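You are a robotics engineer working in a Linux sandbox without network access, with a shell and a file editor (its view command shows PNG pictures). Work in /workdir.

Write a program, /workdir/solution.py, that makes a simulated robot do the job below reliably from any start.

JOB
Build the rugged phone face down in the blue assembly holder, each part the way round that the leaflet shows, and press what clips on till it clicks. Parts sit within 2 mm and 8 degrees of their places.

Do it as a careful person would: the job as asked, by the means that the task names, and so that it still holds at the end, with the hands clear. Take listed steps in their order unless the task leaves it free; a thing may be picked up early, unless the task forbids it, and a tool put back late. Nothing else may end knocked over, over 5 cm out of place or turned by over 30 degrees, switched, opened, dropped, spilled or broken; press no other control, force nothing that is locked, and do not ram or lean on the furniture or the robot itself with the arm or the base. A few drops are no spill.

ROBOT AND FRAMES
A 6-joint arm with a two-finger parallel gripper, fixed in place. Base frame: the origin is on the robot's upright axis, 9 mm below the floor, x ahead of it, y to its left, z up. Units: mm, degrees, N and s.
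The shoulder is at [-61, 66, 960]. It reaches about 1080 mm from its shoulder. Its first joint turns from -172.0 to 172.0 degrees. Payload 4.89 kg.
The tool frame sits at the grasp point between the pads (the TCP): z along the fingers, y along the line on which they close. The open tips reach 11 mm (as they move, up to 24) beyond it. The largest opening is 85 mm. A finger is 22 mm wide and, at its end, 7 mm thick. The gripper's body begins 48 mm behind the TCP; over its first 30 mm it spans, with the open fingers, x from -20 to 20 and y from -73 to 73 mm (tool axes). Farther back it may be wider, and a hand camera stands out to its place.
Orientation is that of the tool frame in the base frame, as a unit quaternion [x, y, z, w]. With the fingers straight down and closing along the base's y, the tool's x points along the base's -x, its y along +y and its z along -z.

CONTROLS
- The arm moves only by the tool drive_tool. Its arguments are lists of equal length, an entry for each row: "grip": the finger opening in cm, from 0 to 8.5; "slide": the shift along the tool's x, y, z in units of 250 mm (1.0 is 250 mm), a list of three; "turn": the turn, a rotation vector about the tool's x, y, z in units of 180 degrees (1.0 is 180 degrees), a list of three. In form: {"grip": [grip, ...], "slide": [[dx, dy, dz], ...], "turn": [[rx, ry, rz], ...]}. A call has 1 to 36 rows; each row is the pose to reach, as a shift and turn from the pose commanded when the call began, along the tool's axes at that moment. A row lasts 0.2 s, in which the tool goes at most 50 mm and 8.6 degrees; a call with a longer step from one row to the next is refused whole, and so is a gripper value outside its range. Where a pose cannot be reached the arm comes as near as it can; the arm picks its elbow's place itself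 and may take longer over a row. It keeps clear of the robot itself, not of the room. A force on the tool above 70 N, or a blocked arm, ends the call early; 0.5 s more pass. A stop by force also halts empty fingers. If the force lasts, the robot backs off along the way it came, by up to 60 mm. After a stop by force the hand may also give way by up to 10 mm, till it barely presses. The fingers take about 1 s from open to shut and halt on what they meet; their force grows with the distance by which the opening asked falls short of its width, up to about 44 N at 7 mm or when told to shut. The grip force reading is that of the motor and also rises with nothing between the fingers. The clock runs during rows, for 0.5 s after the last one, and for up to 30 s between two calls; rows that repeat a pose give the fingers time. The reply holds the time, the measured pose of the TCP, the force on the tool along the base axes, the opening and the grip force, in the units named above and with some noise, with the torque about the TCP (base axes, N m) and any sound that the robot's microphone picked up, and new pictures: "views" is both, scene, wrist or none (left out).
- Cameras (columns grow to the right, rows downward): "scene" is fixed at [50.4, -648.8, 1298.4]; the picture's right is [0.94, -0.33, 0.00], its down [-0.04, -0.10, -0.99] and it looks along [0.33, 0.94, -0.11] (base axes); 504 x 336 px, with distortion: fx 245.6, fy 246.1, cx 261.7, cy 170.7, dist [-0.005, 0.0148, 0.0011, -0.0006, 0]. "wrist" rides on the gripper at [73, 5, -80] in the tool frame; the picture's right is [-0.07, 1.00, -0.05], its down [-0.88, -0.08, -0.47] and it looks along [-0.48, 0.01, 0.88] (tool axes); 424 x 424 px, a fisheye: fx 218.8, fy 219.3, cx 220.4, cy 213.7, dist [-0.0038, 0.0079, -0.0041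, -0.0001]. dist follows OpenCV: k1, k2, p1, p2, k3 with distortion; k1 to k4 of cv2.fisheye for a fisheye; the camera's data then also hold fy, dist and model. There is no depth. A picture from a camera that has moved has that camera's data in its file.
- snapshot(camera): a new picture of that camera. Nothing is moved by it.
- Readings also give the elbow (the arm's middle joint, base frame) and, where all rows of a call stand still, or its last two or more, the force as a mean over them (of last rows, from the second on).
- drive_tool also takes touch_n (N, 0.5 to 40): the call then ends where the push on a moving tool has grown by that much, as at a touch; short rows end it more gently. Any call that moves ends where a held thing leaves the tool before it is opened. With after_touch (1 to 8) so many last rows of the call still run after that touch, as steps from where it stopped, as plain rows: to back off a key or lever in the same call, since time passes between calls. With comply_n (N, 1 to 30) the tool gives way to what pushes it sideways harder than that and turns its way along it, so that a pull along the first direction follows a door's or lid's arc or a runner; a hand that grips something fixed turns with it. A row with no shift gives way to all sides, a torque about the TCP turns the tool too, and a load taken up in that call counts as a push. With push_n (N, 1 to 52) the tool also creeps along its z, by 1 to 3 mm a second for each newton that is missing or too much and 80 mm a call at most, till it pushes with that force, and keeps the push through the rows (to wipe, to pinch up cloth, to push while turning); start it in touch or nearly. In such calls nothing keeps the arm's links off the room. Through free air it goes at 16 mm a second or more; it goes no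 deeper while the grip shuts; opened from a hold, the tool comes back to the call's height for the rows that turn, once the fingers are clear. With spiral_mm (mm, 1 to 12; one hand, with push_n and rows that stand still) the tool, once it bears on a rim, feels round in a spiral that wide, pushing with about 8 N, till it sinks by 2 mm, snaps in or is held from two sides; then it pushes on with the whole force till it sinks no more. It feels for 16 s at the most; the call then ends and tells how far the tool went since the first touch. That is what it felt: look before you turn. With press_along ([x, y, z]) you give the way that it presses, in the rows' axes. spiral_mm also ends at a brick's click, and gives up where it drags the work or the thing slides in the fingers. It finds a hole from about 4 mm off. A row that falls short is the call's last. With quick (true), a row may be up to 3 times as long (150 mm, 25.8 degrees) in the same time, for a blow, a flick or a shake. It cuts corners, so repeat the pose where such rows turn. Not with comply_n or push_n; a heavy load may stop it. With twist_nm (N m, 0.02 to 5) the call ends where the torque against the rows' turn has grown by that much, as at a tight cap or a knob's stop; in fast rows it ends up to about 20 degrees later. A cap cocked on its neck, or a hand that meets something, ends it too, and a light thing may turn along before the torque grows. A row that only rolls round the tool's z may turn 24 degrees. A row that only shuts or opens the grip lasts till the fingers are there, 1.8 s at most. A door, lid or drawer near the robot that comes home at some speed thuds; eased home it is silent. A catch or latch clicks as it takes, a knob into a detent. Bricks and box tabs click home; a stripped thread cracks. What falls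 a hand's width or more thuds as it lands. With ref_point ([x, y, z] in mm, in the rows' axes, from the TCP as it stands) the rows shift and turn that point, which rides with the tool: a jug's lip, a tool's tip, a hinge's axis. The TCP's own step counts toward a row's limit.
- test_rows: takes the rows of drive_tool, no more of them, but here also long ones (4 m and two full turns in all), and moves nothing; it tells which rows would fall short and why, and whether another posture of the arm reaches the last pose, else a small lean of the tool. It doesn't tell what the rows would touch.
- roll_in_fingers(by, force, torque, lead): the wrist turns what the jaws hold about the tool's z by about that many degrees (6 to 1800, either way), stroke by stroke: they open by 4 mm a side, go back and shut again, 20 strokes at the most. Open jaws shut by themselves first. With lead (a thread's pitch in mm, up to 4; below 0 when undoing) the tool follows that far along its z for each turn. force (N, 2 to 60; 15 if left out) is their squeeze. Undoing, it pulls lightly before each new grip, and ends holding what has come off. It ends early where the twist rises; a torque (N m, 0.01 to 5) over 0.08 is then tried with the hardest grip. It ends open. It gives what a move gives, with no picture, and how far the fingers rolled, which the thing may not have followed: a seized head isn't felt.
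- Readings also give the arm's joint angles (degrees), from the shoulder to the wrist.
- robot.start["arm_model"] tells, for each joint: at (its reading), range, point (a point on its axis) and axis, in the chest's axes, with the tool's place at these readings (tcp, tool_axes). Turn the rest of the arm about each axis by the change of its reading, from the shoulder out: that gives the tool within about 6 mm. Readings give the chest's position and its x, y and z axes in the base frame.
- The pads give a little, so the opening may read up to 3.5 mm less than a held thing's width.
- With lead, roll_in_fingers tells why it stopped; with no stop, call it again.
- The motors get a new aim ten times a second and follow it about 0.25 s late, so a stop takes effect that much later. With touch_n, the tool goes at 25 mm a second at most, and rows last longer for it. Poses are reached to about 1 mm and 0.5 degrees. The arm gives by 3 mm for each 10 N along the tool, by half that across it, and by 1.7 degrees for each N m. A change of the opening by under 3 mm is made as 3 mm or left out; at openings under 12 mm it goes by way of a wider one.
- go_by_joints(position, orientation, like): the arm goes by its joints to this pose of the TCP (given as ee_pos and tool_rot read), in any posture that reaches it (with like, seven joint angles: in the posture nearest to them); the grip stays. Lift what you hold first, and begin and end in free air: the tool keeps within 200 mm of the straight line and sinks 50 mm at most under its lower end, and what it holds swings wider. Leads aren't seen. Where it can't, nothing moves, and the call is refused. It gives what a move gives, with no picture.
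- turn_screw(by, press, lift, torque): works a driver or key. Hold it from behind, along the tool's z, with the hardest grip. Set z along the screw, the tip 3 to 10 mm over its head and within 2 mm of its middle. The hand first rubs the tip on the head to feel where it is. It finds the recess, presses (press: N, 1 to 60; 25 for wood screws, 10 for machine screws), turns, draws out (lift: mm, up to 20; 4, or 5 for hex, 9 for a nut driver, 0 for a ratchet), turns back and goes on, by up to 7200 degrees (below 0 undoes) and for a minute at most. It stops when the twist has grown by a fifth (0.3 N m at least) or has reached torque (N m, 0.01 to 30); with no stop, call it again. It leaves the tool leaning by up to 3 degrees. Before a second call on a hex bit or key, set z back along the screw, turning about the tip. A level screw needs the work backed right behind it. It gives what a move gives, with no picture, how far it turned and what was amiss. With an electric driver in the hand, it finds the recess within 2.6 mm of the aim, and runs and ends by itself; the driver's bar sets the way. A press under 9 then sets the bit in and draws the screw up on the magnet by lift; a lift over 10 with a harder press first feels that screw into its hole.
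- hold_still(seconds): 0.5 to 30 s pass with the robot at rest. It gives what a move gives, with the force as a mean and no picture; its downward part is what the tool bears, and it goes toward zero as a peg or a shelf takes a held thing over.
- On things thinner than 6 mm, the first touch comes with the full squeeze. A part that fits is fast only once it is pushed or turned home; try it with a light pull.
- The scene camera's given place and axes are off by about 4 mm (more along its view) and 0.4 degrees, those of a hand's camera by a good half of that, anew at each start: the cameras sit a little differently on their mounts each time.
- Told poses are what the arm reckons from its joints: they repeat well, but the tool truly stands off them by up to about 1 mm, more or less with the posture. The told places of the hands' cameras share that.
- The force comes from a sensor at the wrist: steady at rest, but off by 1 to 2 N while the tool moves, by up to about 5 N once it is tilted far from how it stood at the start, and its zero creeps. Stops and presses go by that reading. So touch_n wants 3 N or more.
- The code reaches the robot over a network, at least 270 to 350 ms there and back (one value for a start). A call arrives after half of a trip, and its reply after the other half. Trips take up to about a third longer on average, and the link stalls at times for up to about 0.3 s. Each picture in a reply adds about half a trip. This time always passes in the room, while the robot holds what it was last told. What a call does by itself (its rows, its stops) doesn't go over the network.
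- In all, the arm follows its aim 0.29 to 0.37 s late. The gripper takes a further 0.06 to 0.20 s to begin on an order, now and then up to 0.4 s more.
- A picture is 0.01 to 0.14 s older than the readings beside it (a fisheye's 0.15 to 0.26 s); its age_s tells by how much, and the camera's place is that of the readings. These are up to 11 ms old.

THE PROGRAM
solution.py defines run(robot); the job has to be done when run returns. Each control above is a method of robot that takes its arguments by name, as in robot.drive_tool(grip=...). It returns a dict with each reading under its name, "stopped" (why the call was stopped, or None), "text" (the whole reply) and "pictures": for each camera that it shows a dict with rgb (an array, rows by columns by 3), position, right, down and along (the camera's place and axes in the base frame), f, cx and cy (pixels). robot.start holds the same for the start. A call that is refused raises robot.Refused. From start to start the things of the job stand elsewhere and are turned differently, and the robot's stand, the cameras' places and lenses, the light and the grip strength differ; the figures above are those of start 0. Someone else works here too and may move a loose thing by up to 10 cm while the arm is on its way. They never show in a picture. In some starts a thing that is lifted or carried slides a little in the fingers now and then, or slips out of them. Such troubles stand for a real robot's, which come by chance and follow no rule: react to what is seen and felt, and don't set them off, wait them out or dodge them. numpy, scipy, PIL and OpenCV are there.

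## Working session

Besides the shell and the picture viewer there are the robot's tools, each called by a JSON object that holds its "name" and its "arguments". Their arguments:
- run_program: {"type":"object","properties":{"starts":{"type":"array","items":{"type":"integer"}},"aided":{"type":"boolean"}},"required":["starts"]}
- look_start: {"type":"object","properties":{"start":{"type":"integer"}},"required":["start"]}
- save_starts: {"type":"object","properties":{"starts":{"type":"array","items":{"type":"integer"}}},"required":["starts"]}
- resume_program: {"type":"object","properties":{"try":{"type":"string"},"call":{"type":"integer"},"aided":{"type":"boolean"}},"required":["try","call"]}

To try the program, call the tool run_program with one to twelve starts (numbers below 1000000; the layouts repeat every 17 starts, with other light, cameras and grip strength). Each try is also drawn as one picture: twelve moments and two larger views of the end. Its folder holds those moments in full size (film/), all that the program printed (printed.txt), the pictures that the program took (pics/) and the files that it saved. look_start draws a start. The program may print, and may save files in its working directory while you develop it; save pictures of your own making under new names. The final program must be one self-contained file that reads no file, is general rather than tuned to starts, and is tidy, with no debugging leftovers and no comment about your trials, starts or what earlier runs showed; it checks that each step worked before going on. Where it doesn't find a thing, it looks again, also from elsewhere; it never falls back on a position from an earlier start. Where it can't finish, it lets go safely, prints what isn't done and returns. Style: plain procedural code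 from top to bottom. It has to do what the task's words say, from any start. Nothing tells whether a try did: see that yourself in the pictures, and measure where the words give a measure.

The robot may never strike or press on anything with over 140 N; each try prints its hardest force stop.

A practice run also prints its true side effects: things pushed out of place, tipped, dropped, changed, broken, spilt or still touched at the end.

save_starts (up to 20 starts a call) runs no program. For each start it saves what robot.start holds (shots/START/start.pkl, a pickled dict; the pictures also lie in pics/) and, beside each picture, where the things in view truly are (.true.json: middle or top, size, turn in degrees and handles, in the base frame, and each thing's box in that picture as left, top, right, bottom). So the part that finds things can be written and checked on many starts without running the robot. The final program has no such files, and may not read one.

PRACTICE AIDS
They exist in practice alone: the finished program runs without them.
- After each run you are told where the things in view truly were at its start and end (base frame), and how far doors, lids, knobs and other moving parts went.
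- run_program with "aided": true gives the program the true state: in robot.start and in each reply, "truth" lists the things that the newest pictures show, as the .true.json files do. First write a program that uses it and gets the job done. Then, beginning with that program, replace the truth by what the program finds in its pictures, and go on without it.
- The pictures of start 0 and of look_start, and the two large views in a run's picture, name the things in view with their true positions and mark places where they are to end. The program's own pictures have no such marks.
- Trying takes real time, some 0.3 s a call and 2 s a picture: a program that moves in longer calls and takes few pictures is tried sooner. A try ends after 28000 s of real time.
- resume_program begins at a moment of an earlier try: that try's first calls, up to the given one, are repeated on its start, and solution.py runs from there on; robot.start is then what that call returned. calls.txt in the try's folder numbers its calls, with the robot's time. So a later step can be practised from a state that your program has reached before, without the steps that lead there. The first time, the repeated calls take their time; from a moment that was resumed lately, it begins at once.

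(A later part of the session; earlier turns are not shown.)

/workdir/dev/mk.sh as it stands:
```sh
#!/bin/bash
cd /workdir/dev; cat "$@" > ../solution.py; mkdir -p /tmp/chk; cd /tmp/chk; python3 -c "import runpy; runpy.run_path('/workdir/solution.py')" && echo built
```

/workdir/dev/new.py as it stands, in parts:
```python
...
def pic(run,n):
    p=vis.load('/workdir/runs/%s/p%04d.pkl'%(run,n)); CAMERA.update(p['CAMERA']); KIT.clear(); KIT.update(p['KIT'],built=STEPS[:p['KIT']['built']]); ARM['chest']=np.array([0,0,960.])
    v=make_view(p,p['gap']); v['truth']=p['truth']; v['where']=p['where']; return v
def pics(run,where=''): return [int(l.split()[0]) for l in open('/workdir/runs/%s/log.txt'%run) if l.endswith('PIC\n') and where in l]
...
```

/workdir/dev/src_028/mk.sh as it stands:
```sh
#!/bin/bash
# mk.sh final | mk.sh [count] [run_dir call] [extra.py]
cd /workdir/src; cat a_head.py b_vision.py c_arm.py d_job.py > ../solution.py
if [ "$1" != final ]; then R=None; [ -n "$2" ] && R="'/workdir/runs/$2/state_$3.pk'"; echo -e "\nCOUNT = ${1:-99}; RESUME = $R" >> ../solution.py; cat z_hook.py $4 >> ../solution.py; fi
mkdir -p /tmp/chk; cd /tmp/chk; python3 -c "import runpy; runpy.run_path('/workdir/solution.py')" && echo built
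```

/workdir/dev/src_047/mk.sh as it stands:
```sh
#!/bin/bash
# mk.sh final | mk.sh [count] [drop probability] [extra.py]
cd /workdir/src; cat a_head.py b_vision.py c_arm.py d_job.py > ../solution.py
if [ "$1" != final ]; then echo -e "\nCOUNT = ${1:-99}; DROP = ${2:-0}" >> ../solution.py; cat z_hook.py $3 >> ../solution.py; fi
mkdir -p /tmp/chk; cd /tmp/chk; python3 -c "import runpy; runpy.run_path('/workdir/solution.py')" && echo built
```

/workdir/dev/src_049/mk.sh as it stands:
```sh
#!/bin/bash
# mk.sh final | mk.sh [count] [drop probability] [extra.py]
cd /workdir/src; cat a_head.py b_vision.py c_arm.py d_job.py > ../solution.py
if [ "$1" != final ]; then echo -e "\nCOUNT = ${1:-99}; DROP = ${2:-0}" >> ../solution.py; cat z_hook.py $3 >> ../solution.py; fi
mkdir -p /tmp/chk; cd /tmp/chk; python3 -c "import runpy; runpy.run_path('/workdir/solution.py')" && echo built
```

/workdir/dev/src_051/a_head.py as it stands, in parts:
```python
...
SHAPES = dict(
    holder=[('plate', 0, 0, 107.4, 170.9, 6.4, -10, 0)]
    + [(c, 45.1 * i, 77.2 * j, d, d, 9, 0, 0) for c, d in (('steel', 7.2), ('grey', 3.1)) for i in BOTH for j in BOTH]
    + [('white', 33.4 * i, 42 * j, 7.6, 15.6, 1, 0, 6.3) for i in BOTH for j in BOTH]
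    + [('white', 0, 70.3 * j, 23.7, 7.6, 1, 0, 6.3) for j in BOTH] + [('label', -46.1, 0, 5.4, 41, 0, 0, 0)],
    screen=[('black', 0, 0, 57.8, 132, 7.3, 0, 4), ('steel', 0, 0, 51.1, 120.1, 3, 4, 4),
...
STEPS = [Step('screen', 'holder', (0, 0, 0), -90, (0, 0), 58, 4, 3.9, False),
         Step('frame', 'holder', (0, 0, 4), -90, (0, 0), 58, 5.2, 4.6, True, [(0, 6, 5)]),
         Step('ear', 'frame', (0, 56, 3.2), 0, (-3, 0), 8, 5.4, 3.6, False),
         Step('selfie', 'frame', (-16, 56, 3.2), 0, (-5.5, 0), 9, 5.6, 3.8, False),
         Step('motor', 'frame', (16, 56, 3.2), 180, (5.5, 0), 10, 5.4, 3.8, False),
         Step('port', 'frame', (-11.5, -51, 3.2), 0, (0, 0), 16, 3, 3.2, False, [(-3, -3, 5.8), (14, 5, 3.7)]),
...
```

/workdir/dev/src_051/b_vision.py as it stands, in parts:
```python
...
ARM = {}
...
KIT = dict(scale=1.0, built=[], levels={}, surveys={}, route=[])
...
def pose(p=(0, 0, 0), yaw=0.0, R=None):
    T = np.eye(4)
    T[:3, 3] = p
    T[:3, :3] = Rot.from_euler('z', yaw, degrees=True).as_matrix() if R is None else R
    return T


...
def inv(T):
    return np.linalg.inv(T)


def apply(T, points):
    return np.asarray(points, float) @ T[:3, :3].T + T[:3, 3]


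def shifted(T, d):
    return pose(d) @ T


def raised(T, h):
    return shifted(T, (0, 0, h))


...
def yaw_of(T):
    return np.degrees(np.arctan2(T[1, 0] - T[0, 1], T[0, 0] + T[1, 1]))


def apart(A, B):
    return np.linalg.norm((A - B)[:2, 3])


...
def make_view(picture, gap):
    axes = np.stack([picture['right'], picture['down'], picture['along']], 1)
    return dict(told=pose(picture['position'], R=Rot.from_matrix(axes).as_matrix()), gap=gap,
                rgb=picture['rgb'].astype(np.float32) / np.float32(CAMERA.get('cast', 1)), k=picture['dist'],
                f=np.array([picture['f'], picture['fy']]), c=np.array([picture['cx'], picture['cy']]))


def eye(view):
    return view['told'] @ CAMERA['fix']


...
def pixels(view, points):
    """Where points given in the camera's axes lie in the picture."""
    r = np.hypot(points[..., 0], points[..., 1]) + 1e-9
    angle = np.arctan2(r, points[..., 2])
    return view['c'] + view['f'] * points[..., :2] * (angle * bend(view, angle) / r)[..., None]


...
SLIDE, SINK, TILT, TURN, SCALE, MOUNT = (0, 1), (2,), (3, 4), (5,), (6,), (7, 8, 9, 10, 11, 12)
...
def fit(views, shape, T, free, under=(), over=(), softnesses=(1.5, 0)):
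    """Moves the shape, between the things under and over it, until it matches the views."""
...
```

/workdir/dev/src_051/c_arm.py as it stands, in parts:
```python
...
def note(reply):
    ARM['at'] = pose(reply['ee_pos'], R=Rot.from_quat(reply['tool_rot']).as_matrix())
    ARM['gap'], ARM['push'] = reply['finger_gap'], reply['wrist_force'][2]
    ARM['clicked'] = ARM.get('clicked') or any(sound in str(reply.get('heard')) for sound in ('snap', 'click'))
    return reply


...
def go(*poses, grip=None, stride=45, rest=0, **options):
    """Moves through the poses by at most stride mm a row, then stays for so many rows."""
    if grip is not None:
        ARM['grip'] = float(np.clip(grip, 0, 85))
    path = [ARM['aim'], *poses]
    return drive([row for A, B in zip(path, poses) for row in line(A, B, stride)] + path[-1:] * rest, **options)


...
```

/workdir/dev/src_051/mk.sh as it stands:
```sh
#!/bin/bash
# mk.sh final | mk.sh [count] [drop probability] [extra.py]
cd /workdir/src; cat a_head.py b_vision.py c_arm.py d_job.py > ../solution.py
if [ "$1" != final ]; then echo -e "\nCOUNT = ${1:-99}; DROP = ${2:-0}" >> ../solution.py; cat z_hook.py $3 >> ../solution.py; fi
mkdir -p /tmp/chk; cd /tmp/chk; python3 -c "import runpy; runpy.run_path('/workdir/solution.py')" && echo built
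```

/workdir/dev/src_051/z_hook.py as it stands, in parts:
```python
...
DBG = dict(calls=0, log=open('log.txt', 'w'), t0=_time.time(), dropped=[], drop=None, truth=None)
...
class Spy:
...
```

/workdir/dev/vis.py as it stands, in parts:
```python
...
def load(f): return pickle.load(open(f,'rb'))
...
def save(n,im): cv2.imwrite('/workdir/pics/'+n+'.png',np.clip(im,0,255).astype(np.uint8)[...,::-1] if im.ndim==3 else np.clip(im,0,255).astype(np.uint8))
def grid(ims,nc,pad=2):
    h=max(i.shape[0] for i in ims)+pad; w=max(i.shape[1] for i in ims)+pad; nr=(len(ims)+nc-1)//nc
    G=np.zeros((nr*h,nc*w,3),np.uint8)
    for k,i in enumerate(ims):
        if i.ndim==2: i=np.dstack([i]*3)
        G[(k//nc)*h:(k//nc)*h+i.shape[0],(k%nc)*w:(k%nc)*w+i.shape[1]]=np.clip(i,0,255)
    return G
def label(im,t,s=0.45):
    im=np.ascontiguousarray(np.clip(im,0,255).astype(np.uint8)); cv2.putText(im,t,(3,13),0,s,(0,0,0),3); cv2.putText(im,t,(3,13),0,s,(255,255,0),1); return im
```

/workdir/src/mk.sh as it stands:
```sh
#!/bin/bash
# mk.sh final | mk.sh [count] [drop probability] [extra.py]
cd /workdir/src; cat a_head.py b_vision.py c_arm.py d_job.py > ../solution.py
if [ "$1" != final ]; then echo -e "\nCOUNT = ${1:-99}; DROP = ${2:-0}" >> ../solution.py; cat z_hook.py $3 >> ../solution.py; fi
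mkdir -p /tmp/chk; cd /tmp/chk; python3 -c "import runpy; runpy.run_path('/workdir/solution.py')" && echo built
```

```bash
cd /workdir/dev; cat > t60.py <<'E'
from new import *
for d in sorted(glob.glob('/workdir/runs/'+sys.argv[1])):
    run=os.path.basename(d); last={}; out=[]
    for f in sorted(glob.glob(d+'/p*.pkl')):
        p=vis.load(f); n=int(f[-8:-4])
        for t in p['truth'] or []:
            if t['name'] in ('module board','phone parts board'):
                s=np.array([*t['centre'],t['yaw']])
                if t['name'] in last and abs(s-last[t['name']][0]).max()>.25: out.append('%s %d-%d %s %s'%(t['name'][:3],last[t['name']][1],n,STEPS[p['KIT']['built']].name,np.round(s-last[t['name']][0],1)))
                last[t['name']]=s,n
    print(run,out)
E
python3 t60.py '046*'; awk '$1>=302 && $1<=345' ../runs/051_start241/log.txt | grep -v PIC | cut -c1-110 | head -36
```

```text
046_start212 []
046_start213 []
046_start214 []
046_start215 []
046_start216 []
046_start217 []
046_start218 []
046_start219 []
046_start220 []
046_start221 []
046_start222 []
046_start223 []
302 inspect/look_over/travel 661.6  [792.7, 576.3, 800.6] F [-1.2, 0.17, 0.32] gap 85.0 85.3 0.0 
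304 inspect 664.9  [794.9, 577.0, 782.2] F [-1.03, -0.14, 0.01] gap 73.0 73.2 0.0 
306 pick 667.2 {'touch_n': 4} [794.8, 577.7, 778.5] F [-1.1, 0.4, 0.05] gap 55.0 55.1 0.0 
307 pick 669.4 {'touch_n': 4} [795.0, 577.8, 768.0] F [-1.2, 0.1, 0.1] gap 55.0 55.1 0.1 
308 pick 671.4  [795.0, 577.8, 768.2] F [-1.12, 0.19, 0.18] gap 42.0 48.1 56.7 
309 pick 672.9  [795.0, 577.5, 780.2] F [-1.5, 0.4, -0.7] gap 42.0 48.1 57.1 
310 put_aside/carry/travel 677.0  [663.6, 488.1, 778.2] F [-1.66, 0.47, -0.23] gap 42.0 48.1 56.9 
311 put_aside 680.6 {'touch_n': 3} [663.4, 488.1, 768.4] F [-1.3, -0.2, 1.2] gap 42.0 48.1 57.3 stopped in row
312 put_aside/let_go 682.7  [663.4, 488.0, 768.4] F [-1.48, -0.12, 0.64] gap 52.1 52.4 0.1 
313 put_aside/let_go 684.3  [663.4, 488.2, 783.2] F [-1.7, 0.1, -0.3] gap 52.1 52.4 0.1 
314 inspect/look_over/travel 690.5  [617.4, 487.4, 801.2] F [-0.73, 0.06, -0.21] gap 85.0 85.3 0.2 
316 inspect 693.8  [662.4, 487.7, 782.2] F [-0.81, 0.1, 0.49] gap 73.0 73.2 0.0 
318 pick 696.2 {'touch_n': 4} [662.4, 487.8, 778.7] F [-0.43, 0.32, 0.62] gap 55.0 55.1 0.0 
319 pick 698.4 {'touch_n': 4} [662.2, 487.8, 768.2] F [-0.7, -0.1, 0.0] gap 55.0 55.1 0.0 
320 pick/settle 700.4  [662.0, 487.9, 768.8] F [-1.0, -0.4, 0.6] gap 55.0 55.1 0.1 
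321 pick/settle 702.3  [661.9, 487.9, 768.9] F [-0.7, 0.1, -0.2] gap 55.0 55.1 0.0 
322 pick/settle 704.2  [662.1, 487.7, 768.1] F [-0.4, -0.6, 0.9] gap 55.0 55.1 0.0 
323 pick/settle 706.0  [661.9, 487.9, 768.8] F [-1.5, 0.6, 0.2] gap 55.0 55.1 0.0 
324 pick 708.2  [661.8, 487.9, 769.0] F [-1.6, 0.48, 0.37] gap 42.0 48.1 57.0 
325 pick 709.6  [662.0, 487.9, 780.4] F [-0.7, -0.3, 0.2] gap 42.0 48.1 57.0 
326 place/carry/travel 716.6  [789.1, 236.4, 779.9] F [-0.51, 0.05, 0.08] gap 42.0 48.1 56.7 
328 place/settle 719.4  [789.3, 236.7, 778.9] F [-0.7, -1.0, -0.3] gap 42.0 48.1 57.7 
329 place/settle 721.1  [789.3, 236.6, 778.9] F [-1.4, -0.6, 0.0] gap 42.0 48.1 57.0 
330 place/settle 723.0  [788.8, 235.6, 778.6] F [-1.0, -0.2, 0.4] gap 42.0 48.1 56.8 
331 place 725.5 {'touch_n': 3} [789.1, 235.9, 776.2] F [-0.5, 0.3, 0.4] gap 42.0 48.1 56.9 stopped in row 8: T
332 place 727.5 {'push_n': 1.5} [789.1, 235.9, 776.1] F [-0.75, 0.05, 1.73] gap 42.0 48.1 56.8 
333 place/let_go 729.4  [788.8, 235.6, 775.3] F [-0.84, 0.19, 1.04] gap 52.1 52.4 0.1 
334 place/let_go 731.1  [788.8, 235.6, 789.9] F [-0.4, -0.4, -0.6] gap 52.1 52.4 0.0 
335 seated/lies_flat 733.1  [781.7, 250.2, 789.7] F [-0.71, -0.33, 0.59] gap 0.0 0.0 46.9 
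336 seated/lies_flat/touch 734.4  [781.8, 250.2, 783.9] F [-1.0, 0.6, 0.1] gap 0.0 0.0 47.3 
337 seated/lies_flat/touch 736.8 {'touch_n': 3} [781.9, 250.2, 779.2] F [-1.0, 0.2, 0.3] gap 0.0 0.0 49.1 stop
338 seated/lies_flat 738.2  [781.7, 250.1, 790.8] F [-0.9, -0.3, -0.4] gap 0.0 0.0 47.4 
339 seated/lies_flat 740.2  [793.5, 221.9, 789.9] F [-1.01, 0.06, 0.14] gap 0.0 0.0 47.6 
340 seated/lies_flat/touch 741.5  [793.4, 222.0, 783.6] F [-1.7, -0.4, 0.8] gap 0.0 0.0 47.0 
341 seated/lies_flat/touch 744.1 {'touch_n': 3} [793.4, 221.8, 779.5] F [-1.2, 0.8, 0.9] gap 0.0 0.0 48.6 stop
342 seated/lies_flat 745.5  [793.4, 221.7, 791.0] F [-0.7, -0.1, 0.4] gap 0.0 0.0 47.0 
```

```bash
cd /workdir/dev; cat > t61.py <<'E'
from new import *
for run in sys.argv[1:]:
    out=[]; lastn=0
    for n in pics(run):
        if n<100: continue
        v=pic(run,n); G=KIT['layout']
        if apart(eye(v),G)>70 or n-lastn<8 or len(KIT['built'])>15: continue
        P,q=fit([v],SHAPES['guard'],G,SLIDE+TURN)
        if q>.6: d=inv(G)@P; out.append('%d %s %.1f %.1f y%.1f'%(n,STEPS[len(KIT['built'])].name[:3],d[0,3],d[1,3],yaw_of(d))); lastn=n
    print(run,'; '.join(out))
E
python3 t61.py 051_start241 051_start247
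```

```text
051_start241 174 sel -0.0 0.2 y0.1; 210 mot -0.0 -0.0 y0.0; 247 por 0.1 0.4 y0.1; 276 rin 0.4 -0.8 y-0.7; 352 lar 0.6 -1.1 y-0.8; 393 wid 0.3 -1.2 y-0.5; 480 shi 0.5 -1.1 y-0.5; 617 gua 0.5 -1.2 y-0.8
051_start247 131 ear 0.2 -0.0 y-0.2; 222 por 0.5 0.2 y-0.0; 257 rin -0.8 -1.1 y-0.7; 331 lar -0.6 -1.2 y-0.9; 401 rea -0.4 -0.9 y-0.8; 466 shi -0.2 -1.4 y-0.9; 636 gua -0.5 -1.2 y-1.2
```

```bash
cd /workdir; src/mk.sh final; grep -nE 'DBG|truth|open\(|pickle|import ' solution.py; wc solution.py; ls runs/051_start240/pics | wc -l; ls runs/051_start240/pics | tail -3; sed -n '500,504p' runs/051_start240/calls.txt | cut -c1-160
```

```text
built
8:from collections import namedtuple
9:from functools import lru_cache
11:import cv2
12:import numpy as np
13:from scipy.linalg import block_diag
14:from scipy.spatial.transform import Rotation as Rot
 1385  9540 67736 solution.py
318
783_wrist.png
789_wrist.json
789_wrist.png
500 1050.5 s drive_tool
501 1050.8 s snapshot
502 1053.7 s drive_tool
503 1054.0 s snapshot
504 1055.8 s drive_tool
```

```bash
cd /workdir; python3 - <<'E'
import ast,collections
src=open('solution.py').read(); t=ast.parse(src)
loads=collections.Counter(n.id for n in ast.walk(t) if isinstance(n,ast.Name) and isinstance(n.ctx,ast.Load))
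for n in t.body:
    names=[n.name] if isinstance(n,ast.FunctionDef) else [a.asname or a.name for a in n.names] if isinstance(n,(ast.Import,ast.ImportFrom)) else [x.id for x in ast.walk(n) if isinstance(x,ast.Name) and isinstance(x.ctx,ast.Store)]
    for x in names:
        if not loads[x]: print('unused',x)
    if isinstance(n,ast.FunctionDef):
        l={x.id for x in ast.walk(n) if isinstance(x,ast.Name) and isinstance(x.ctx,ast.Load)}
        for x in {x.id for x in ast.walk(n) if isinstance(x,ast.Name) and isinstance(x.ctx,ast.Store)}|{a.arg for a in n.args.args}:
            if x not in l and x!='_': print(n.name,'unused',x)
g={}; exec(src,g)
print([c for c in g['COLOURS'] if "'%s'"%c not in src])
E
cat runs/051_start240/pics/789_wrist.json | head -c 700; grep -n PIC runs/051_start240/log.txt | tail -2; tail -2 runs/051_start240/calls.txt
```

```text
unused block_diag
unused run
[]
{"position": [826.7, 217.6, 888.2], "right": [0.1199, 0.9918, 0.044], "down": [0.8882, -0.1269, 0.4416], "along": [0.4436, -0.0139, -0.8961], "f": 206.6, "cx": 213.9, "cy": 208.5, "fy": 207.1, "dist": [-0.0026, 0.0093, -0.0053, -0.0009], "model": "fisheye", "age_s": 0.21}1082:725 inspect PIC
1092:731 place PIC
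744 1562.1 s drive_tool
745 1563.9 s drive_tool
```

```bash
cd /workdir; sed -i '/import block_diag/d' src/a_head.py; src/mk.sh final; md5sum solution.py
```

```text
built
36e18bc81cfa5d17cd288e482411724f  solution.py
```

{"name": "run_program", "arguments": {"starts": [252,253,254,255,256,257,258,259,260,261,262,263], "aided": false}}

```text
start 252: the program ran to its end; ended at 1492 s after 718 calls; force stops 0; side effects: none; picture: runs/052_start252/film.png
truly, at the start (base frame, mm): touch screen module middle [524.0, 653.0, 755.0], turned -90.0 degrees; logic board middle [652.0, 656.0, 755.0], turned -87.0 degrees; ringer speaker middle [590.0, 103.0, 757.0], turned 93.0 degrees; green port board middle [541.0, 239.0, 757.0], turned 64.0 degrees; rugged phone battery middle [651.0, 573.0, 756.0], turned -90.0 degrees; metal mid frame middle [524.0, 572.0, 756.0], turned -90.0 degrees; copper shield can middle [640.0, 147.0, 757.0], turned -91.0 degrees; orange link strip middle [652.0, 494.0, 756.0], turned -90.0 degrees; orange back shell middle [525.0, 492.0, 758.0], turned -90.0 degrees; black lens guard middle [535.0, 172.0, 757.0], turned -91.0 degrees; module board middle [562.0, 172.0, 748.0], turned -91.0 degrees; phone parts board middle [575.0, 572.0, 750.0], turned -90.0 degrees; square microscope column middle [570.0, -43.0, 766.0], turned -85.0 degrees
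truly, at the end (base frame, mm): touch screen module middle [602.0, 381.0, 752.0], turned -85.0 degrees; metal mid frame middle [602.0, 381.0, 757.0], turned -84.0 degrees; orange back shell middle [602.0, 381.0, 764.0], turned -84.0 degrees; black lens guard middle [638.0, 391.0, 769.0], turned -84.0 degrees; black rubber bumper middle [549.0, 395.0, 769.0], turned 95.0 degrees; black rubber bumper middle [552.0, 358.0, 769.0], turned -86.0 degrees; black rubber bumper middle [652.0, 405.0, 769.0], turned -85.0 degrees; black rubber bumper middle [655.0, 368.0, 769.0], turned 98.0 degrees; leaflet middle [870.0, 482.0, 876.0], turned -82.0 degrees; module board middle [562.0, 172.0, 748.0], turned -91.0 degrees; phone parts board middle [575.0, 572.0, 750.0], turned -90.0 degrees; square microscope column middle [570.0, -43.0, 766.0], turned -85.0 degrees
The phone is built.

start 253: the program ran to its end; ended at 1584 s after 759 calls; force stops 0; side effects: none; picture: runs/052_start253/film.png
truly, at the start (base frame, mm): touch screen module middle [556.0, 651.0, 762.0], turned -66.0 degrees; green port board middle [697.0, 228.0, 763.0], turned 78.0 degrees; rugged phone battery middle [707.0, 629.0, 763.0], turned -66.0 degrees; metal mid frame middle [590.0, 576.0, 763.0], turned -66.0 degrees; copper shield can middle [803.0, 140.0, 763.0], turned -83.0 degrees; orange link strip middle [740.0, 558.0, 763.0], turned -66.0 degrees; orange back shell middle [624.0, 502.0, 765.0], turned -66.0 degrees; black lens guard middle [702.0, 153.0, 763.0], turned -83.0 degrees
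truly, at the end (base frame, mm): orange back shell middle [687.0, 347.0, 771.0], turned -86.0 degrees; black lens guard middle [723.0, 356.0, 776.0], turned 94.0 degrees; black rubber bumper middle [738.0, 370.0, 776.0], turned -80.0 degrees; black rubber bumper middle [741.0, 332.0, 776.0], turned -77.0 degrees; black rubber bumper middle [636.0, 324.0, 776.0], turned -79.0 degrees; black rubber bumper middle [633.0, 362.0, 776.0], turned 115.0 degrees; leaflet middle [945.0, 416.0, 871.0], turned -89.0 degrees; module board middle [727.0, 156.0, 754.0], turned -83.0 degrees; phone parts board middle [637.0, 598.0, 757.0], turned -66.0 degrees; square microscope column middle [644.0, -71.0, 775.0], turned -86.0 degrees
The phone is built.

start 254: the program ran to its end; ended at 1867 s after 848 calls; force stops 0; side effects: none; picture: runs/052_start254/film.png
truly, at the start (base frame, mm): touch screen module middle [539.0, 732.0, 763.0], turned -85.0 degrees; logic board middle [667.0, 736.0, 762.0], turned 97.0 degrees; ringer speaker middle [731.0, 119.0, 764.0], turned -71.0 degrees; rugged phone battery middle [675.0, 651.0, 764.0], turned -87.0 degrees; metal mid frame middle [544.0, 645.0, 763.0], turned -87.0 degrees; orange back shell middle [548.0, 561.0, 766.0], turned -87.0 degrees; black lens guard middle [657.0, 178.0, 763.0], turned -71.0 degrees
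truly, at the end (base frame, mm): metal mid frame middle [679.0, 413.0, 764.0], turned -88.0 degrees; orange back shell middle [679.0, 413.0, 771.0], turned -88.0 degrees; black lens guard middle [716.0, 421.0, 777.0], turned 92.0 degrees; black rubber bumper middle [626.0, 392.0, 777.0], turned 107.0 degrees; black rubber bumper middle [732.0, 433.0, 777.0], turned 109.0 degrees; black rubber bumper middle [625.0, 430.0, 777.0], turned 109.0 degrees; black rubber bumper middle [733.0, 395.0, 777.0], turned 108.0 degrees; leaflet middle [973.0, 361.0, 889.0], turned -88.0 degrees; module board middle [682.0, 186.0, 755.0], turned -72.0 degrees; phone parts board middle [597.0, 647.0, 758.0], turned -87.0 degrees; square microscope column middle [620.0, -7.0, 774.0], turned -88.0 degrees
The phone is built.

start 255: the program ran to its end; ended at 1638 s after 756 calls; force stops 0; side effects: none; picture: runs/052_start255/film.png
truly, at the start (base frame, mm): touch screen module middle [572.0, 721.0, 764.0], turned -89.0 degrees; logic board middle [712.0, 726.0, 763.0], turned -69.0 degrees; green port board middle [647.0, 253.0, 765.0], turned 106.0 degrees; rugged phone battery middle [710.0, 636.0, 765.0], turned -89.0 degrees; metal mid frame middle [573.0, 634.0, 764.0], turned -89.0 degrees; orange back shell middle [574.0, 547.0, 767.0], turned -89.0 degrees; black lens guard middle [645.0, 182.0, 764.0], turned -90.0 degrees
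truly, at the end (base frame, mm): metal mid frame middle [674.0, 379.0, 765.0], turned -86.0 degrees; orange back shell middle [674.0, 379.0, 773.0], turned -86.0 degrees; black lens guard middle [713.0, 389.0, 778.0], turned -86.0 degrees; black rubber bumper middle [731.0, 363.0, 778.0], turned -81.0 degrees; black rubber bumper middle [728.0, 403.0, 778.0], turned -86.0 degrees; black rubber bumper middle [620.0, 355.0, 778.0], turned -88.0 degrees; black rubber bumper middle [617.0, 395.0, 778.0], turned 103.0 degrees; leaflet middle [939.0, 488.0, 883.0], turned -89.0 degrees; module board middle [670.0, 182.0, 755.0], turned -90.0 degrees; phone parts board middle [628.0, 635.0, 759.0], turned -89.0 degrees; square microscope column middle [632.0, -46.0, 773.0], turned -86.0 degrees
The phone is built.

start 256: the program ran to its end; ended at 1639 s after 796 calls; force stops 0; side effects: none; picture: runs/052_start256/film.png
truly, at the start (base frame, mm): touch screen module middle [614.0, 736.0, 752.0], turned -78.0 degrees; logic board middle [747.0, 765.0, 752.0], turned 86.0 degrees; ringer speaker middle [788.0, 156.0, 754.0], turned -82.0 degrees; green port board middle [716.0, 307.0, 754.0], turned -82.0 degrees; rugged phone battery middle [763.0, 679.0, 753.0], turned -78.0 degrees; metal mid frame middle [631.0, 652.0, 753.0], turned -78.0 degrees; copper shield can middle [833.0, 215.0, 754.0], turned 87.0 degrees; orange link strip middle [780.0, 596.0, 753.0], turned -78.0 degrees; orange back shell middle [648.0, 569.0, 755.0], turned -78.0 degrees; black lens guard middle [728.0, 228.0, 754.0], turned -82.0 degrees; square microscope column middle [700.0, 25.0, 762.0], turned -85.0 degrees; module board middle [752.0, 231.0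, 744.0], turned -82.0 degrees; black column foot middle [638.0, -90.0, 762.0], turned -85.0 degrees; stand parts board middle [757.0, -43.0, 745.0], turned -85.0 degrees; white focus mount middle [758.0, -79.0, 769.0], turned -85.0 degrees; stereo microscope head middle [872.0, -61.0, 794.0], turned -85.0 degrees
truly, at the end (base frame, mm): touch screen module middle [732.0, 450.0, 749.0], turned -85.0 degrees; metal mid frame middle [732.0, 450.0, 754.0], turned -85.0 degrees; orange back shell middle [732.0, 450.0, 761.0], turned -85.0 degrees; black lens guard middle [770.0, 460.0, 767.0], turned 95.0 degrees; black rubber bumper middle [679.0, 425.0, 767.0], turned -107.0 degrees; black rubber bumper middle [675.0, 464.0, 767.0], turned 100.0 degrees; black rubber bumper middle [785.0, 475.0, 767.0], turned -62.0 degrees; black rubber bumper middle [788.0, 436.0, 767.0], turned -76.0 degrees; leaflet middle [1018.0, 469.0, 874.0], turned -98.0 degrees; module board middle [752.0, 231.0, 744.0], turned -82.0 degrees; phone parts board middle [684.0, 663.0, 747.0], turned -78.0 degrees; square microscope column middle [700.0, 25.0, 762.0], turned -85.0 degrees
The phone is built.

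start 257: the program ran to its end; ended at 1582 s after 754 calls; force stops 0; side effects: none; picture: runs/052_start257/film.png
truly, at the start (base frame, mm): touch screen module middle [741.0, 563.0, 759.0], turned 86.0 degrees; logic board middle [876.0, 549.0, 759.0], turned -91.0 degrees; ringer speaker middle [847.0, -41.0, 761.0], turned 100.0 degrees; rugged phone battery middle [864.0, 466.0, 760.0], turned -95.0 degrees; metal mid frame middle [732.0, 479.0, 760.0], turned -95.0 degrees; copper shield can middle [901.0, 6.0, 761.0], turned -91.0 degrees; orange link strip middle [856.0, 385.0, 760.0], turned -95.0 degrees; orange back shell middle [719.0, 388.0, 762.0], turned 83.0 degrees; black lens guard middle [801.0, 32.0, 761.0], turned -91.0 degrees; black column foot middle [657.0, -278.0, 769.0], turned -95.0 degrees; square microscope column middle [741.0, -173.0, 770.0], turned -95.0 degrees; stand parts board middle [786.0, -252.0, 752.0], turned -95.0 degrees; white focus mount middle [781.0, -289.0, 777.0], turned -95.0 degrees; module board middle [826.0, 32.0, 752.0], turned -91.0 degrees
truly, at the end (base frame, mm): metal mid frame middle [849.0, 237.0, 761.0], turned -95.0 degrees; orange back shell middle [849.0, 237.0, 768.0], turned -95.0 degrees; black lens guard middle [888.0, 241.0, 774.0], turned 85.0 degrees; black rubber bumper middle [905.0, 252.0, 774.0], turned 77.0 degrees; black rubber bumper middle [797.0, 261.0, 774.0], turned -96.0 degrees; black rubber bumper middle [902.0, 213.0, 774.0], turned -95.0 degrees; black rubber bumper middle [794.0, 222.0, 774.0], turned 85.0 degrees; leaflet middle [1141.0, 217.0, 875.0], turned -102.0 degrees; module board middle [825.0, 33.0, 752.0], turned -91.0 degrees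; phone parts board middle [785.0, 474.0, 755.0], turned -95.0 degrees; square microscope column middle [741.0, -173.0, 770.0], turned -95.0 degrees
The phone is built.

start 258: the program ran to its end; ended at 1570 s after 747 calls; force stops 0; side effects: none; picture: runs/052_start258/film.png
truly, at the start (base frame, mm): touch screen module middle [660.0, 572.0, 751.0], turned -89.0 degrees; logic board middle [794.0, 578.0, 751.0], turned 75.0 degrees; rugged phone battery middle [793.0, 492.0, 752.0], turned -89.0 degrees; metal mid frame middle [662.0, 489.0, 752.0], turned -89.0 degrees; orange link strip middle [795.0, 409.0, 752.0], turned -89.0 degrees; orange back shell middle [664.0, 405.0, 754.0], turned -89.0 degrees; black lens guard middle [712.0, 38.0, 753.0], turned -95.0 degrees
truly, at the end (base frame, mm): metal mid frame middle [758.0, 239.0, 753.0], turned -97.0 degrees; orange back shell middle [758.0, 239.0, 760.0], turned -96.0 degrees; black lens guard middle [797.0, 242.0, 765.0], turned 84.0 degrees; black rubber bumper middle [810.0, 215.0, 765.0], turned -106.0 degrees; black rubber bumper middle [703.0, 226.0, 765.0], turned -105.0 degrees; black rubber bumper middle [814.0, 253.0, 765.0], turned -102.0 degrees; black rubber bumper middle [707.0, 264.0, 765.0], turned -74.0 degrees; leaflet middle [1053.0, 170.0, 876.0], turned -102.0 degrees; module board middle [739.0, 36.0, 744.0], turned -96.0 degrees; phone parts board middle [715.0, 490.0, 746.0], turned -89.0 degrees; square microscope column middle [638.0, -162.0, 765.0], turned -96.0 degrees
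The phone is built.

start 259: the program ran to its end; ended at 1571 s after 728 calls; force stops 0; side effects: none; picture: runs/052_start259/film.png
truly, at the start (base frame, mm): touch screen module middle [561.0, 670.0, 746.0], turned -86.0 degrees; logic board middle [692.0, 679.0, 745.0], turned 105.0 degrees; green port board middle [619.0, 246.0, 748.0], turned 89.0 degrees; rugged phone battery middle [701.0, 593.0, 747.0], turned -86.0 degrees; metal mid frame middle [566.0, 584.0, 746.0], turned -86.0 degrees; copper shield can middle [704.0, 125.0, 747.0], turned -98.0 degrees; orange back shell middle [571.0, 499.0, 749.0], turned -86.0 degrees; black lens guard middle [608.0, 165.0, 747.0], turned -98.0 degrees; module board middle [633.0, 161.0, 738.0], turned -98.0 degrees
truly, at the end (base frame, mm): orange back shell middle [703.0, 358.0, 755.0], turned -89.0 degrees; black lens guard middle [742.0, 366.0, 760.0], turned -89.0 degrees; black rubber bumper middle [758.0, 339.0, 760.0], turned -97.0 degrees; black rubber bumper middle [648.0, 338.0, 760.0], turned -101.0 degrees; black rubber bumper middle [758.0, 379.0, 760.0], turned -97.0 degrees; black rubber bumper middle [647.0, 377.0, 760.0], turned -82.0 degrees; leaflet middle [953.0, 324.0, 856.0], turned -95.0 degrees; module board middle [633.0, 161.0, 738.0], turned -98.0 degrees; phone parts board middle [620.0, 588.0, 741.0], turned -86.0 degrees; square microscope column middle [639.0, -64.0, 755.0], turned -89.0 degrees
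The phone is built.

start 260: the program ran to its end; ended at 2271 s after 901 calls; force stops 0; side effects: none; picture: runs/052_start260/film.png
truly, at the start (base frame, mm): touch screen module middle [593.0, 706.0, 751.0], turned -74.0 degrees; rugged phone battery middle [739.0, 662.0, 752.0], turned -74.0 degrees; metal mid frame middle [615.0, 627.0, 751.0], turned -74.0 degrees; orange back shell middle [637.0, 548.0, 754.0], turned -74.0 degrees; black lens guard middle [713.0, 193.0, 751.0], turned -75.0 degrees
truly, at the end (base frame, mm): touch screen module middle [722.0, 423.0, 748.0], turned -85.0 degrees; logic board middle [758.0, 507.0, 743.0], turned -88.0 degrees; red selfie camera middle [773.0, 443.0, 756.0], turned 96.0 degrees; ear speaker middle [775.0, 428.0, 756.0], turned 95.0 degrees; coin motor middle [776.0, 413.0, 756.0], turned 19.0 degrees; ringer speaker middle [676.0, 406.0, 756.0], turned 95.0 degrees; green port board middle [674.0, 429.0, 756.0], turned -85.0 degrees; rugged phone battery middle [709.0, 421.0, 756.0], turned -85.0 degrees; metal mid frame middle [722.0, 423.0, 752.0], turned -85.0 degrees; orange link strip middle [569.0, 634.0, 753.0], turned -2.0 degrees; orange back shell middle [642.0, 547.0, 754.0], turned -69.0 degrees; black lens guard middle [712.0, 193.0, 751.0], turned -75.0 degrees; phone parts board middle [666.0, 644.0, 746.0], turned -73.0 degrees; module board middle [738.0, 200.0, 743.0], turned -75.0 degrees; leaflet middle [1009.0, 475.0, 874.0], turned -94.0 degrees
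Not built in: link, shell, guard, bumper, bumper, bumper, bumper

start 261: the program ran to its end; ended at 1538 s after 730 calls; force stops 0; side effects: none; picture: runs/052_start261/film.png
truly, at the start (base frame, mm): touch screen module middle [486.0, 649.0, 759.0], turned -86.0 degrees; logic board middle [618.0, 660.0, 758.0], turned 114.0 degrees; ringer speaker middle [601.0, 77.0, 760.0], turned -91.0 degrees; green port board middle [553.0, 235.0, 760.0], turned -91.0 degrees; rugged phone battery middle [621.0, 577.0, 760.0], turned -86.0 degrees; metal mid frame middle [493.0, 567.0, 759.0], turned -86.0 degrees; copper shield can middle [653.0, 126.0, 760.0], turned 109.0 degrees; orange link strip middle [627.0, 497.0, 759.0], turned -86.0 degrees; orange back shell middle [499.0, 486.0, 762.0], turned -86.0 degrees; black lens guard middle [552.0, 156.0, 760.0], turned -91.0 degrees; module board middle [577.0, 156.0, 751.0], turned -91.0 degrees; square microscope column middle [581.0, -57.0, 772.0], turned -87.0 degrees
truly, at the end (base frame, mm): metal mid frame middle [636.0, 360.0, 761.0], turned -87.0 degrees; orange back shell middle [636.0, 360.0, 768.0], turned -87.0 degrees; black lens guard middle [673.0, 369.0, 773.0], turned -87.0 degrees; black rubber bumper middle [584.0, 339.0, 773.0], turned 105.0 degrees; black rubber bumper middle [687.0, 382.0, 773.0], turned 96.0 degrees; black rubber bumper middle [582.0, 376.0, 773.0], turned -90.0 degrees; black rubber bumper middle [689.0, 345.0, 773.0], turned 60.0 degrees; leaflet middle [899.0, 455.0, 881.0], turned -91.0 degrees; module board middle [577.0, 156.0, 751.0], turned -91.0 degrees; phone parts board middle [544.0, 571.0, 754.0], turned -86.0 degrees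; square microscope column middle [581.0, -57.0, 772.0], turned -87.0 degrees
The phone is built.

start 262: the program ran to its end; ended at 1485 s after 707 calls; force stops 0; side effects: none; picture: runs/052_start262/film.png
truly, at the start (base frame, mm): touch screen module middle [547.0, 758.0, 760.0], turned 94.0 degrees; logic board middle [686.0, 766.0, 759.0], turned -88.0 degrees; ringer speaker middle [714.0, 155.0, 761.0], turned -112.0 degrees; green port board middle [631.0, 290.0, 761.0], turned -109.0 degrees; rugged phone battery middle [687.0, 680.0, 761.0], turned -87.0 degrees; metal mid frame middle [555.0, 673.0, 760.0], turned -87.0 degrees; orange link strip middle [692.0, 598.0, 760.0], turned -87.0 degrees; orange back shell middle [560.0, 589.0, 763.0], turned 93.0 degrees; black lens guard middle [652.0, 216.0, 761.0], turned -79.0 degrees; module board middle [678.0, 221.0, 752.0], turned -79.0 degrees; square microscope column middle [615.0, 41.0, 771.0], turned -87.0 degrees
truly, at the end (base frame, mm): orange back shell middle [667.0, 461.0, 769.0], turned -88.0 degrees; black lens guard middle [705.0, 470.0, 774.0], turned 92.0 degrees; black rubber bumper middle [614.0, 440.0, 774.0], turned -130.0 degrees; black rubber bumper middle [720.0, 483.0, 774.0], turned -77.0 degrees; black rubber bumper middle [612.0, 478.0, 774.0], turned -76.0 degrees; black rubber bumper middle [722.0, 444.0, 774.0], turned 118.0 degrees; leaflet middle [949.0, 467.0, 870.0], turned -81.0 degrees; module board middle [678.0, 221.0, 752.0], turned -79.0 degrees; phone parts board middle [608.0, 676.0, 755.0], turned -87.0 degrees; square microscope column middle [615.0, 41.0, 771.0], turned -87.0 degrees
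The phone is built.

start 263: the program ran to its end; ended at 1543 s after 747 calls; force stops 0; side effects: none; picture: runs/052_start263/film.png
truly, at the start (base frame, mm): touch screen module middle [676.0, 523.0, 750.0], turned -91.0 degrees; logic board middle [809.0, 524.0, 749.0], turned -95.0 degrees; ringer speaker middle [666.0, -75.0, 750.0], turned 70.0 degrees; green port board middle [722.0, 75.0, 750.0], turned 26.0 degrees; rugged phone battery middle [811.0, 435.0, 751.0], turned -91.0 degrees; metal mid frame middle [675.0, 437.0, 750.0], turned -91.0 degrees; copper shield can middle [737.0, -65.0, 750.0], turned -131.0 degrees; orange link strip middle [810.0, 350.0, 750.0], turned -91.0 degrees; orange back shell middle [674.0, 350.0, 753.0], turned -91.0 degrees; black lens guard middle [676.0, 20.0, 750.0], turned -131.0 degrees; module board middle [695.0, 4.0, 741.0], turned -131.0 degrees; phone parts board middle [729.0, 436.0, 745.0], turned -91.0 degrees
truly, at the end (base frame, mm): metal mid frame middle [766.0, 211.0, 751.0], turned -95.0 degrees; orange back shell middle [766.0, 211.0, 759.0], turned -95.0 degrees; black lens guard middle [805.0, 215.0, 764.0], turned -95.0 degrees; black rubber bumper middle [712.0, 236.0, 765.0], turned 100.0 degrees; black rubber bumper middle [709.0, 196.0, 765.0], turned -136.0 degrees; black rubber bumper middle [823.0, 226.0, 765.0], turned -122.0 degrees; black rubber bumper middle [820.0, 187.0, 765.0], turned -99.0 degrees; leaflet middle [987.0, 98.0, 862.0], turned -93.0 degrees; module board middle [695.0, 4.0, 741.0], turned -131.0 degrees; phone parts board middle [729.0, 436.0, 745.0], turned -91.0 degrees; square microscope column middle [654.0, -192.0, 763.0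], turned -95.0 degrees
The phone is built.
```

```bash
cd /workdir; cat > dev/fc.py <<'E'
# list pictures of a final-build run: call, time, camera position
import sys,glob,json,os
run='/workdir/runs/'+sys.argv[1]; a,b=int(sys.argv[2]),int(sys.argv[3])
calls=[l.split() for l in open(run+'/calls.txt') if 'snapshot' in l]
files=sorted(glob.glob(run+'/pics/*_wrist.json'),key=lambda f:int(os.path.basename(f).split('_')[0]))
files=files[len(files)-len(calls):]
print('; '.join('%s[%s] %d %d %d'%(c[0],os.path.basename(f).split('_')[0],*json.load(open(f))['position']) for c,f in zip(calls,files) if a<=int(c[0])<=b))
E
python3 dev/fc.py 052_start260 470 900
```

```text
471[521] 536 598 873; 477[527] 627 409 869; 494[545] 742 420 895; 496[547] 698 562 881; 498[549] 699 560 862; 509[560] 607 618 894; 511[563] 564 606 874; 517[569] 656 412 874; 526[578] 699 417 896; 533[585] 699 417 897; 540[593] 699 417 897; 547[600] 699 417 897; 556[609] 705 434 941; 558[611] 655 434 941; 560[613] 705 489 941; 562[615] 755 434 941; 564[617] 705 398 942; 571[625] 702 448 942; 573[627] 652 449 942; 575[629] 702 503 942; 577[631] 752 448 942; 579[633] 702 414 941; 586[641] 702 469 941; 588[643] 651 469 941; 590[645] 701 524 941; 592[647] 751 469 941; 594[649] 701 434 942; 601[656] 687 462 942; 603[658] 637 462 942; 605[660] 687 517 942; 607[663] 737 461 941; 609[665] 687 427 942; 616[672] 676 496 942; 618[674] 626 496 942; 620[676] 676 551 941; 622[678] 727 497 941; 624[680] 676 462 942; 630[687] 680 507 942; 632[689] 629 507 942; 634[691] 679 562 942; 636[693] 730 507 941; 638[695] 680 472 942; 643[700] 679 507 942; 645[702] 629 506 942; 647[704] 679 561 942; 649[706] 729 507 941; 651[708] 678 472 941; 658[716] 690 518 941; 660[718] 639 518 942; 662[720] 689 572 941; 664[722] 739 518 941; 666[724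] 689 483 941; 672[730] 691 516 941; 674[732] 641 516 941; 676[734] 690 571 941; 678[736] 740 516 941; 680[738] 690 481 941; 686[745] 692 516 941; 688[747] 642 516 941; 690[749] 692 571 941; 692[751] 742 515 941; 694[753] 692 481 941; 699[758] 693 517 941; 701[760] 643 517 942; 703[762] 693 571 942; 705[764] 743 517 942; 707[766] 693 482 941; 713[773] 694 516 942; 715[775] 644 516 941; 717[777] 694 571 941; 719[779] 743 518 942; 721[781] 694 480 941; 726[786] 696 517 941; 728[788] 645 516 942; 730[790] 694 572 942; 732[792] 746 517 941; 734[794] 696 482 941; 741[802] 710 519 942; 743[804] 661 519 942; 745[806] 710 574 942; 747[808] 762 518 942; 749[810] 711 484 942; 755[816] 713 518 941; 757[818] 663 517 941; 759[820] 712 573 941; 761[822] 763 518 941; 763[824] 713 482 942; 774[836] 610 638 942; 776[838] 561 638 942; 778[840] 610 693 942; 780[842] 661 637 941; 782[844] 610 602 942; 794[856] 609 638 941; 796[858] 560 638 941; 798[860] 609 692 942; 800[862] 660 637 942; 802[864] 610 602 942; 804[867] 571 639 942; 806[869] 521 639 942; 808[871] 570 693 942; 810[873] 620 639 941; 812[875] 570 604 942; 814[877] 609 574 942; 816[879] 559 574 942; 818[881] 609 629 942; 820[883] 660 574 942; 822[885] 609 538 942; 824[887] 648 594 941; 826[889] 599 594 942; 828[891] 649 649 941; 830[893] 698 594 941; 832[895] 649 559 941; 834[897] 657 563 941; 836[899] 608 563 942; 838[901] 658 618 941; 840[903] 708 564 942; 842[905] 659 528 942; 844[908] 618 233 962; 846[910] 618 334 961; 848[912] 617 433 961; 850[914] 617 533 961; 852[916] 617 634 961; 854[918] 617 733 961; 856[920] 586 796 962; 858[922] 727 233 962; 860[924] 727 333 962; 862[926] 727 433 961; 864[928] 728 534 961; 866[930] 728 633 961; 868[932] 693 701 961; 870[934] 645 748 962; 872[936] 729 428 942; 874[938] 678 429 941; 876[940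] 728 483 941; 878[942] 779 428 942; 880[944] 728 394 942; 882[946] 725 427 942; 884[948] 675 427 942; 886[950] 724 482 941; 888[952] 776 427 942; 890[954] 725 392 942; 892[957] 677 541 942; 894[959] 626 540 942; 896[961] 676 595 941; 898[963] 726 540 942; 900[965] 675 505 942
```

```bash
cd /workdir; cat > dev/fp.py <<'E'
# plan views from a final-build run's pics: run x y z half file...
from new import *
import json
def fview(run,k):
    f='/workdir/runs/%s/pics/%03d_wrist'%(run,k); p=json.load(open(f+'.json')); p['rgb']=cv2.imread(f+'.png')[...,::-1]; return make_view(p,85)
def plan(v,c,half,n=360,yaw=-90):
    x,y=np.meshgrid(np.linspace(-half,half,n),np.linspace(half,-half,n)); pts=apply(pose(c,yaw),np.dstack([x,y,0*x]))
    im=cv2.remap(v['rgb'],np.float32(pixels(v,apply(inv(eye(v)),pts))),None,cv2.INTER_CUBIC); return np.uint8(255*(np.clip(im,0,255)/255)**.75)
if __name__=='__main__':
    run=sys.argv[1]; x,y,z,h=map(float,sys.argv[2:6])
    vis.save('a',vis.grid([vis.label(plan(fview(run,int(k)),(x,y,z),h),k) for k in sys.argv[6:]],4))
E
cd dev; python3 fp.py 052_start260 715 423 759 60 545 569 578 585 593 600 609 625
```

```text
(no output)
```

View /workdir/pics/a.png

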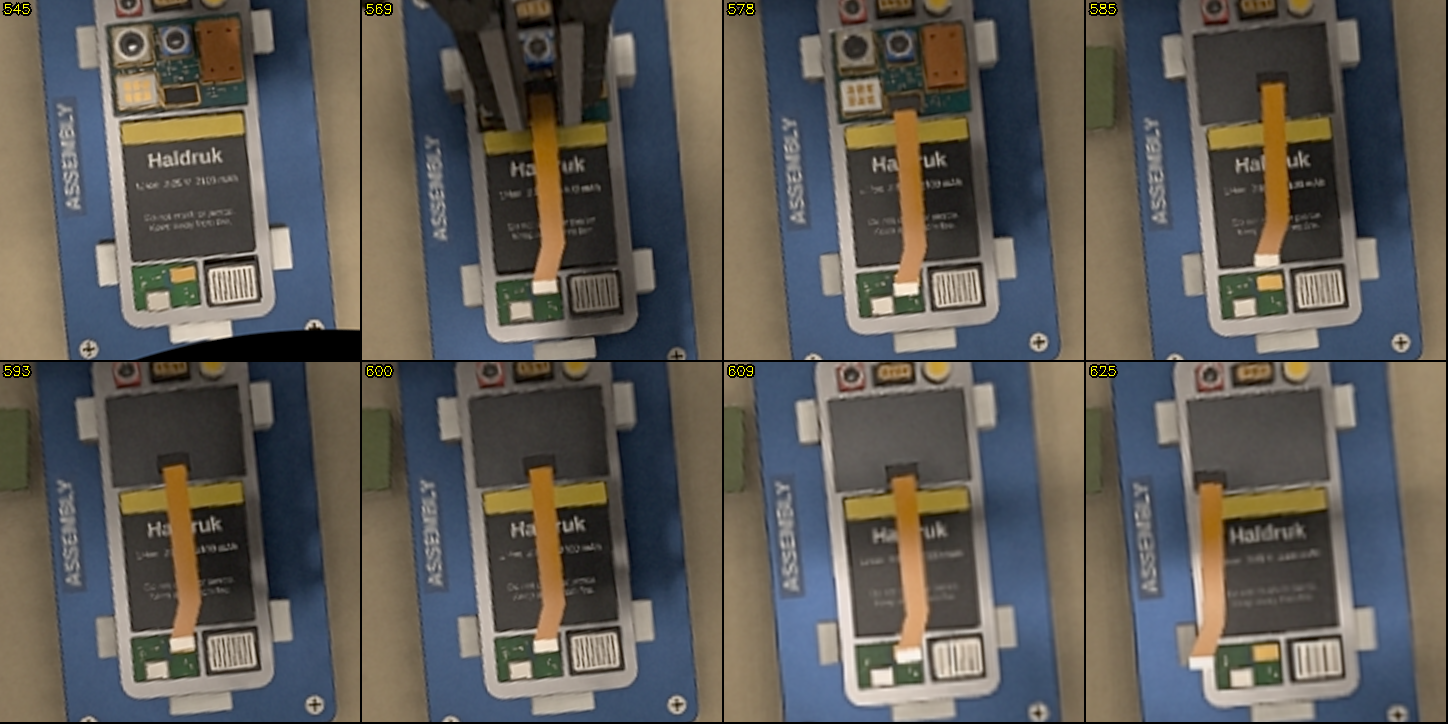

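```bash
cd /workdir/dev; python3 - <<'E'
from fp import *
r='052_start260'
ims=[vis.label(plan(fview(r,k),(748,425,757),32,480,-85),str(k)) for k in (545,578)]+[vis.label(plan(fview(r,585),(740,470,752),80,480,-85),'585')]
vis.save('a',vis.grid(ims,3))
E
sed -n 516,534p ../runs/052_start260/calls.txt | tr '\n' ';'; cd ..; cp solution.py dev/final_052.py; cat > solution.py <<'E'
def run(robot):
    s = robot.start
    print({k: s.get(k) for k in ('ee_pos', 'wrist_force', 'finger_gap', 'stopped', 'heard')})
    r = robot.snapshot(camera='wrist')
    print([(t['name'], t['centre'], t['yaw'], t['tilt']) for t in r['truth'] if any(w in t['name'] for w in ('logic', 'link', 'camera', 'shield', 'reader'))])
E
```

```text
516 1046.2 s drive_tool;517 1046.5 s snapshot;518 1048.7 s drive_tool;519 1050.4 s drive_tool;520 1052.1 s drive_tool;521 1054.6 s drive_tool;522 1056.5 s drive_tool;523 1058.2 s drive_tool;524 1059.8 s drive_tool;525 1061.7 s drive_tool;526 1062.0 s snapshot;527 1067.2 s drive_tool;528 1068.3 s drive_tool;529 1071.4 s drive_tool;530 1073.7 s drive_tool;531 1075.0 s drive_tool;532 1077.1 s drive_tool;533 1077.4 s snapshot;534 1083.0 s drive_tool;
```

View /workdir/pics/a.png

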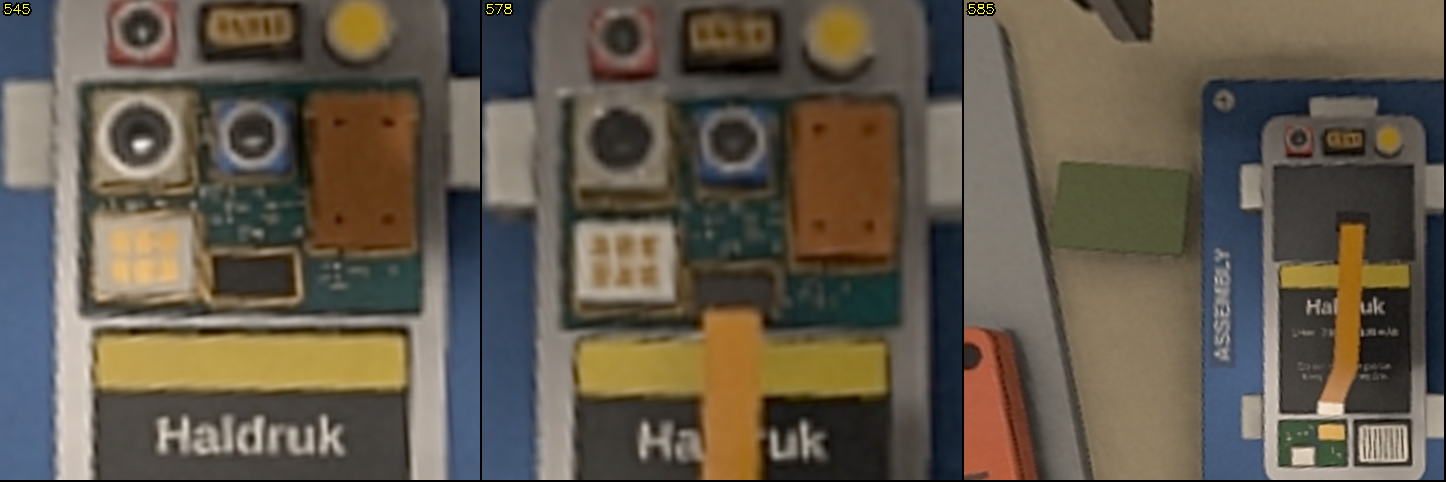

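```bash
cd /workdir; cat > dev/x_lib.py <<'E'
def start(robot, grip):
    note(robot.start); ARM.update(robot=Spy(robot), aim=ARM['at'], grip=grip, chest=np.array([0, 0, 960.])); DBG['rng'] = np.random.default_rng(0)
def tr(tag, names=('logic', 'link', 'shield', 'wide')):
    r = ARM['robot'].snapshot(camera='wrist')
    print(tag, ARM['at'][:3, 3].round(1), 'F%.1f g%.1f' % (ARM['push'], ARM['gap']), '|'.join('%s %s y%.1f t%s' % (w, t['centre'], t['yaw'], t['tilt']) for w in names for t in r['truth'] if w in t['name']))
E
cat dev/x_lib.py > src/x_exp.py; cat >> src/x_exp.py <<'E'
def run(robot):
    start(robot, 12 * .945 - 6)
    tr('start')
    go(raised(ARM['aim'], -12.5), stride=0.8, touch_n=3); tr('touch')
    go(rest=5, push_n=1.5); tr('push')
    go(grip=max(12 * .945 + 4, ARM['gap'] + 4, 12.3), rest=3); tr('open')
    for k in range(3):
        go(raised(ARM['aim'], 5), stride=5); tr('up')
    go(shifted(ARM['aim'], (45, 0, 15)), grip=85, rest=3); tr('look')
E
src/mk.sh 99 0 x_exp.py
```

```text
built
```

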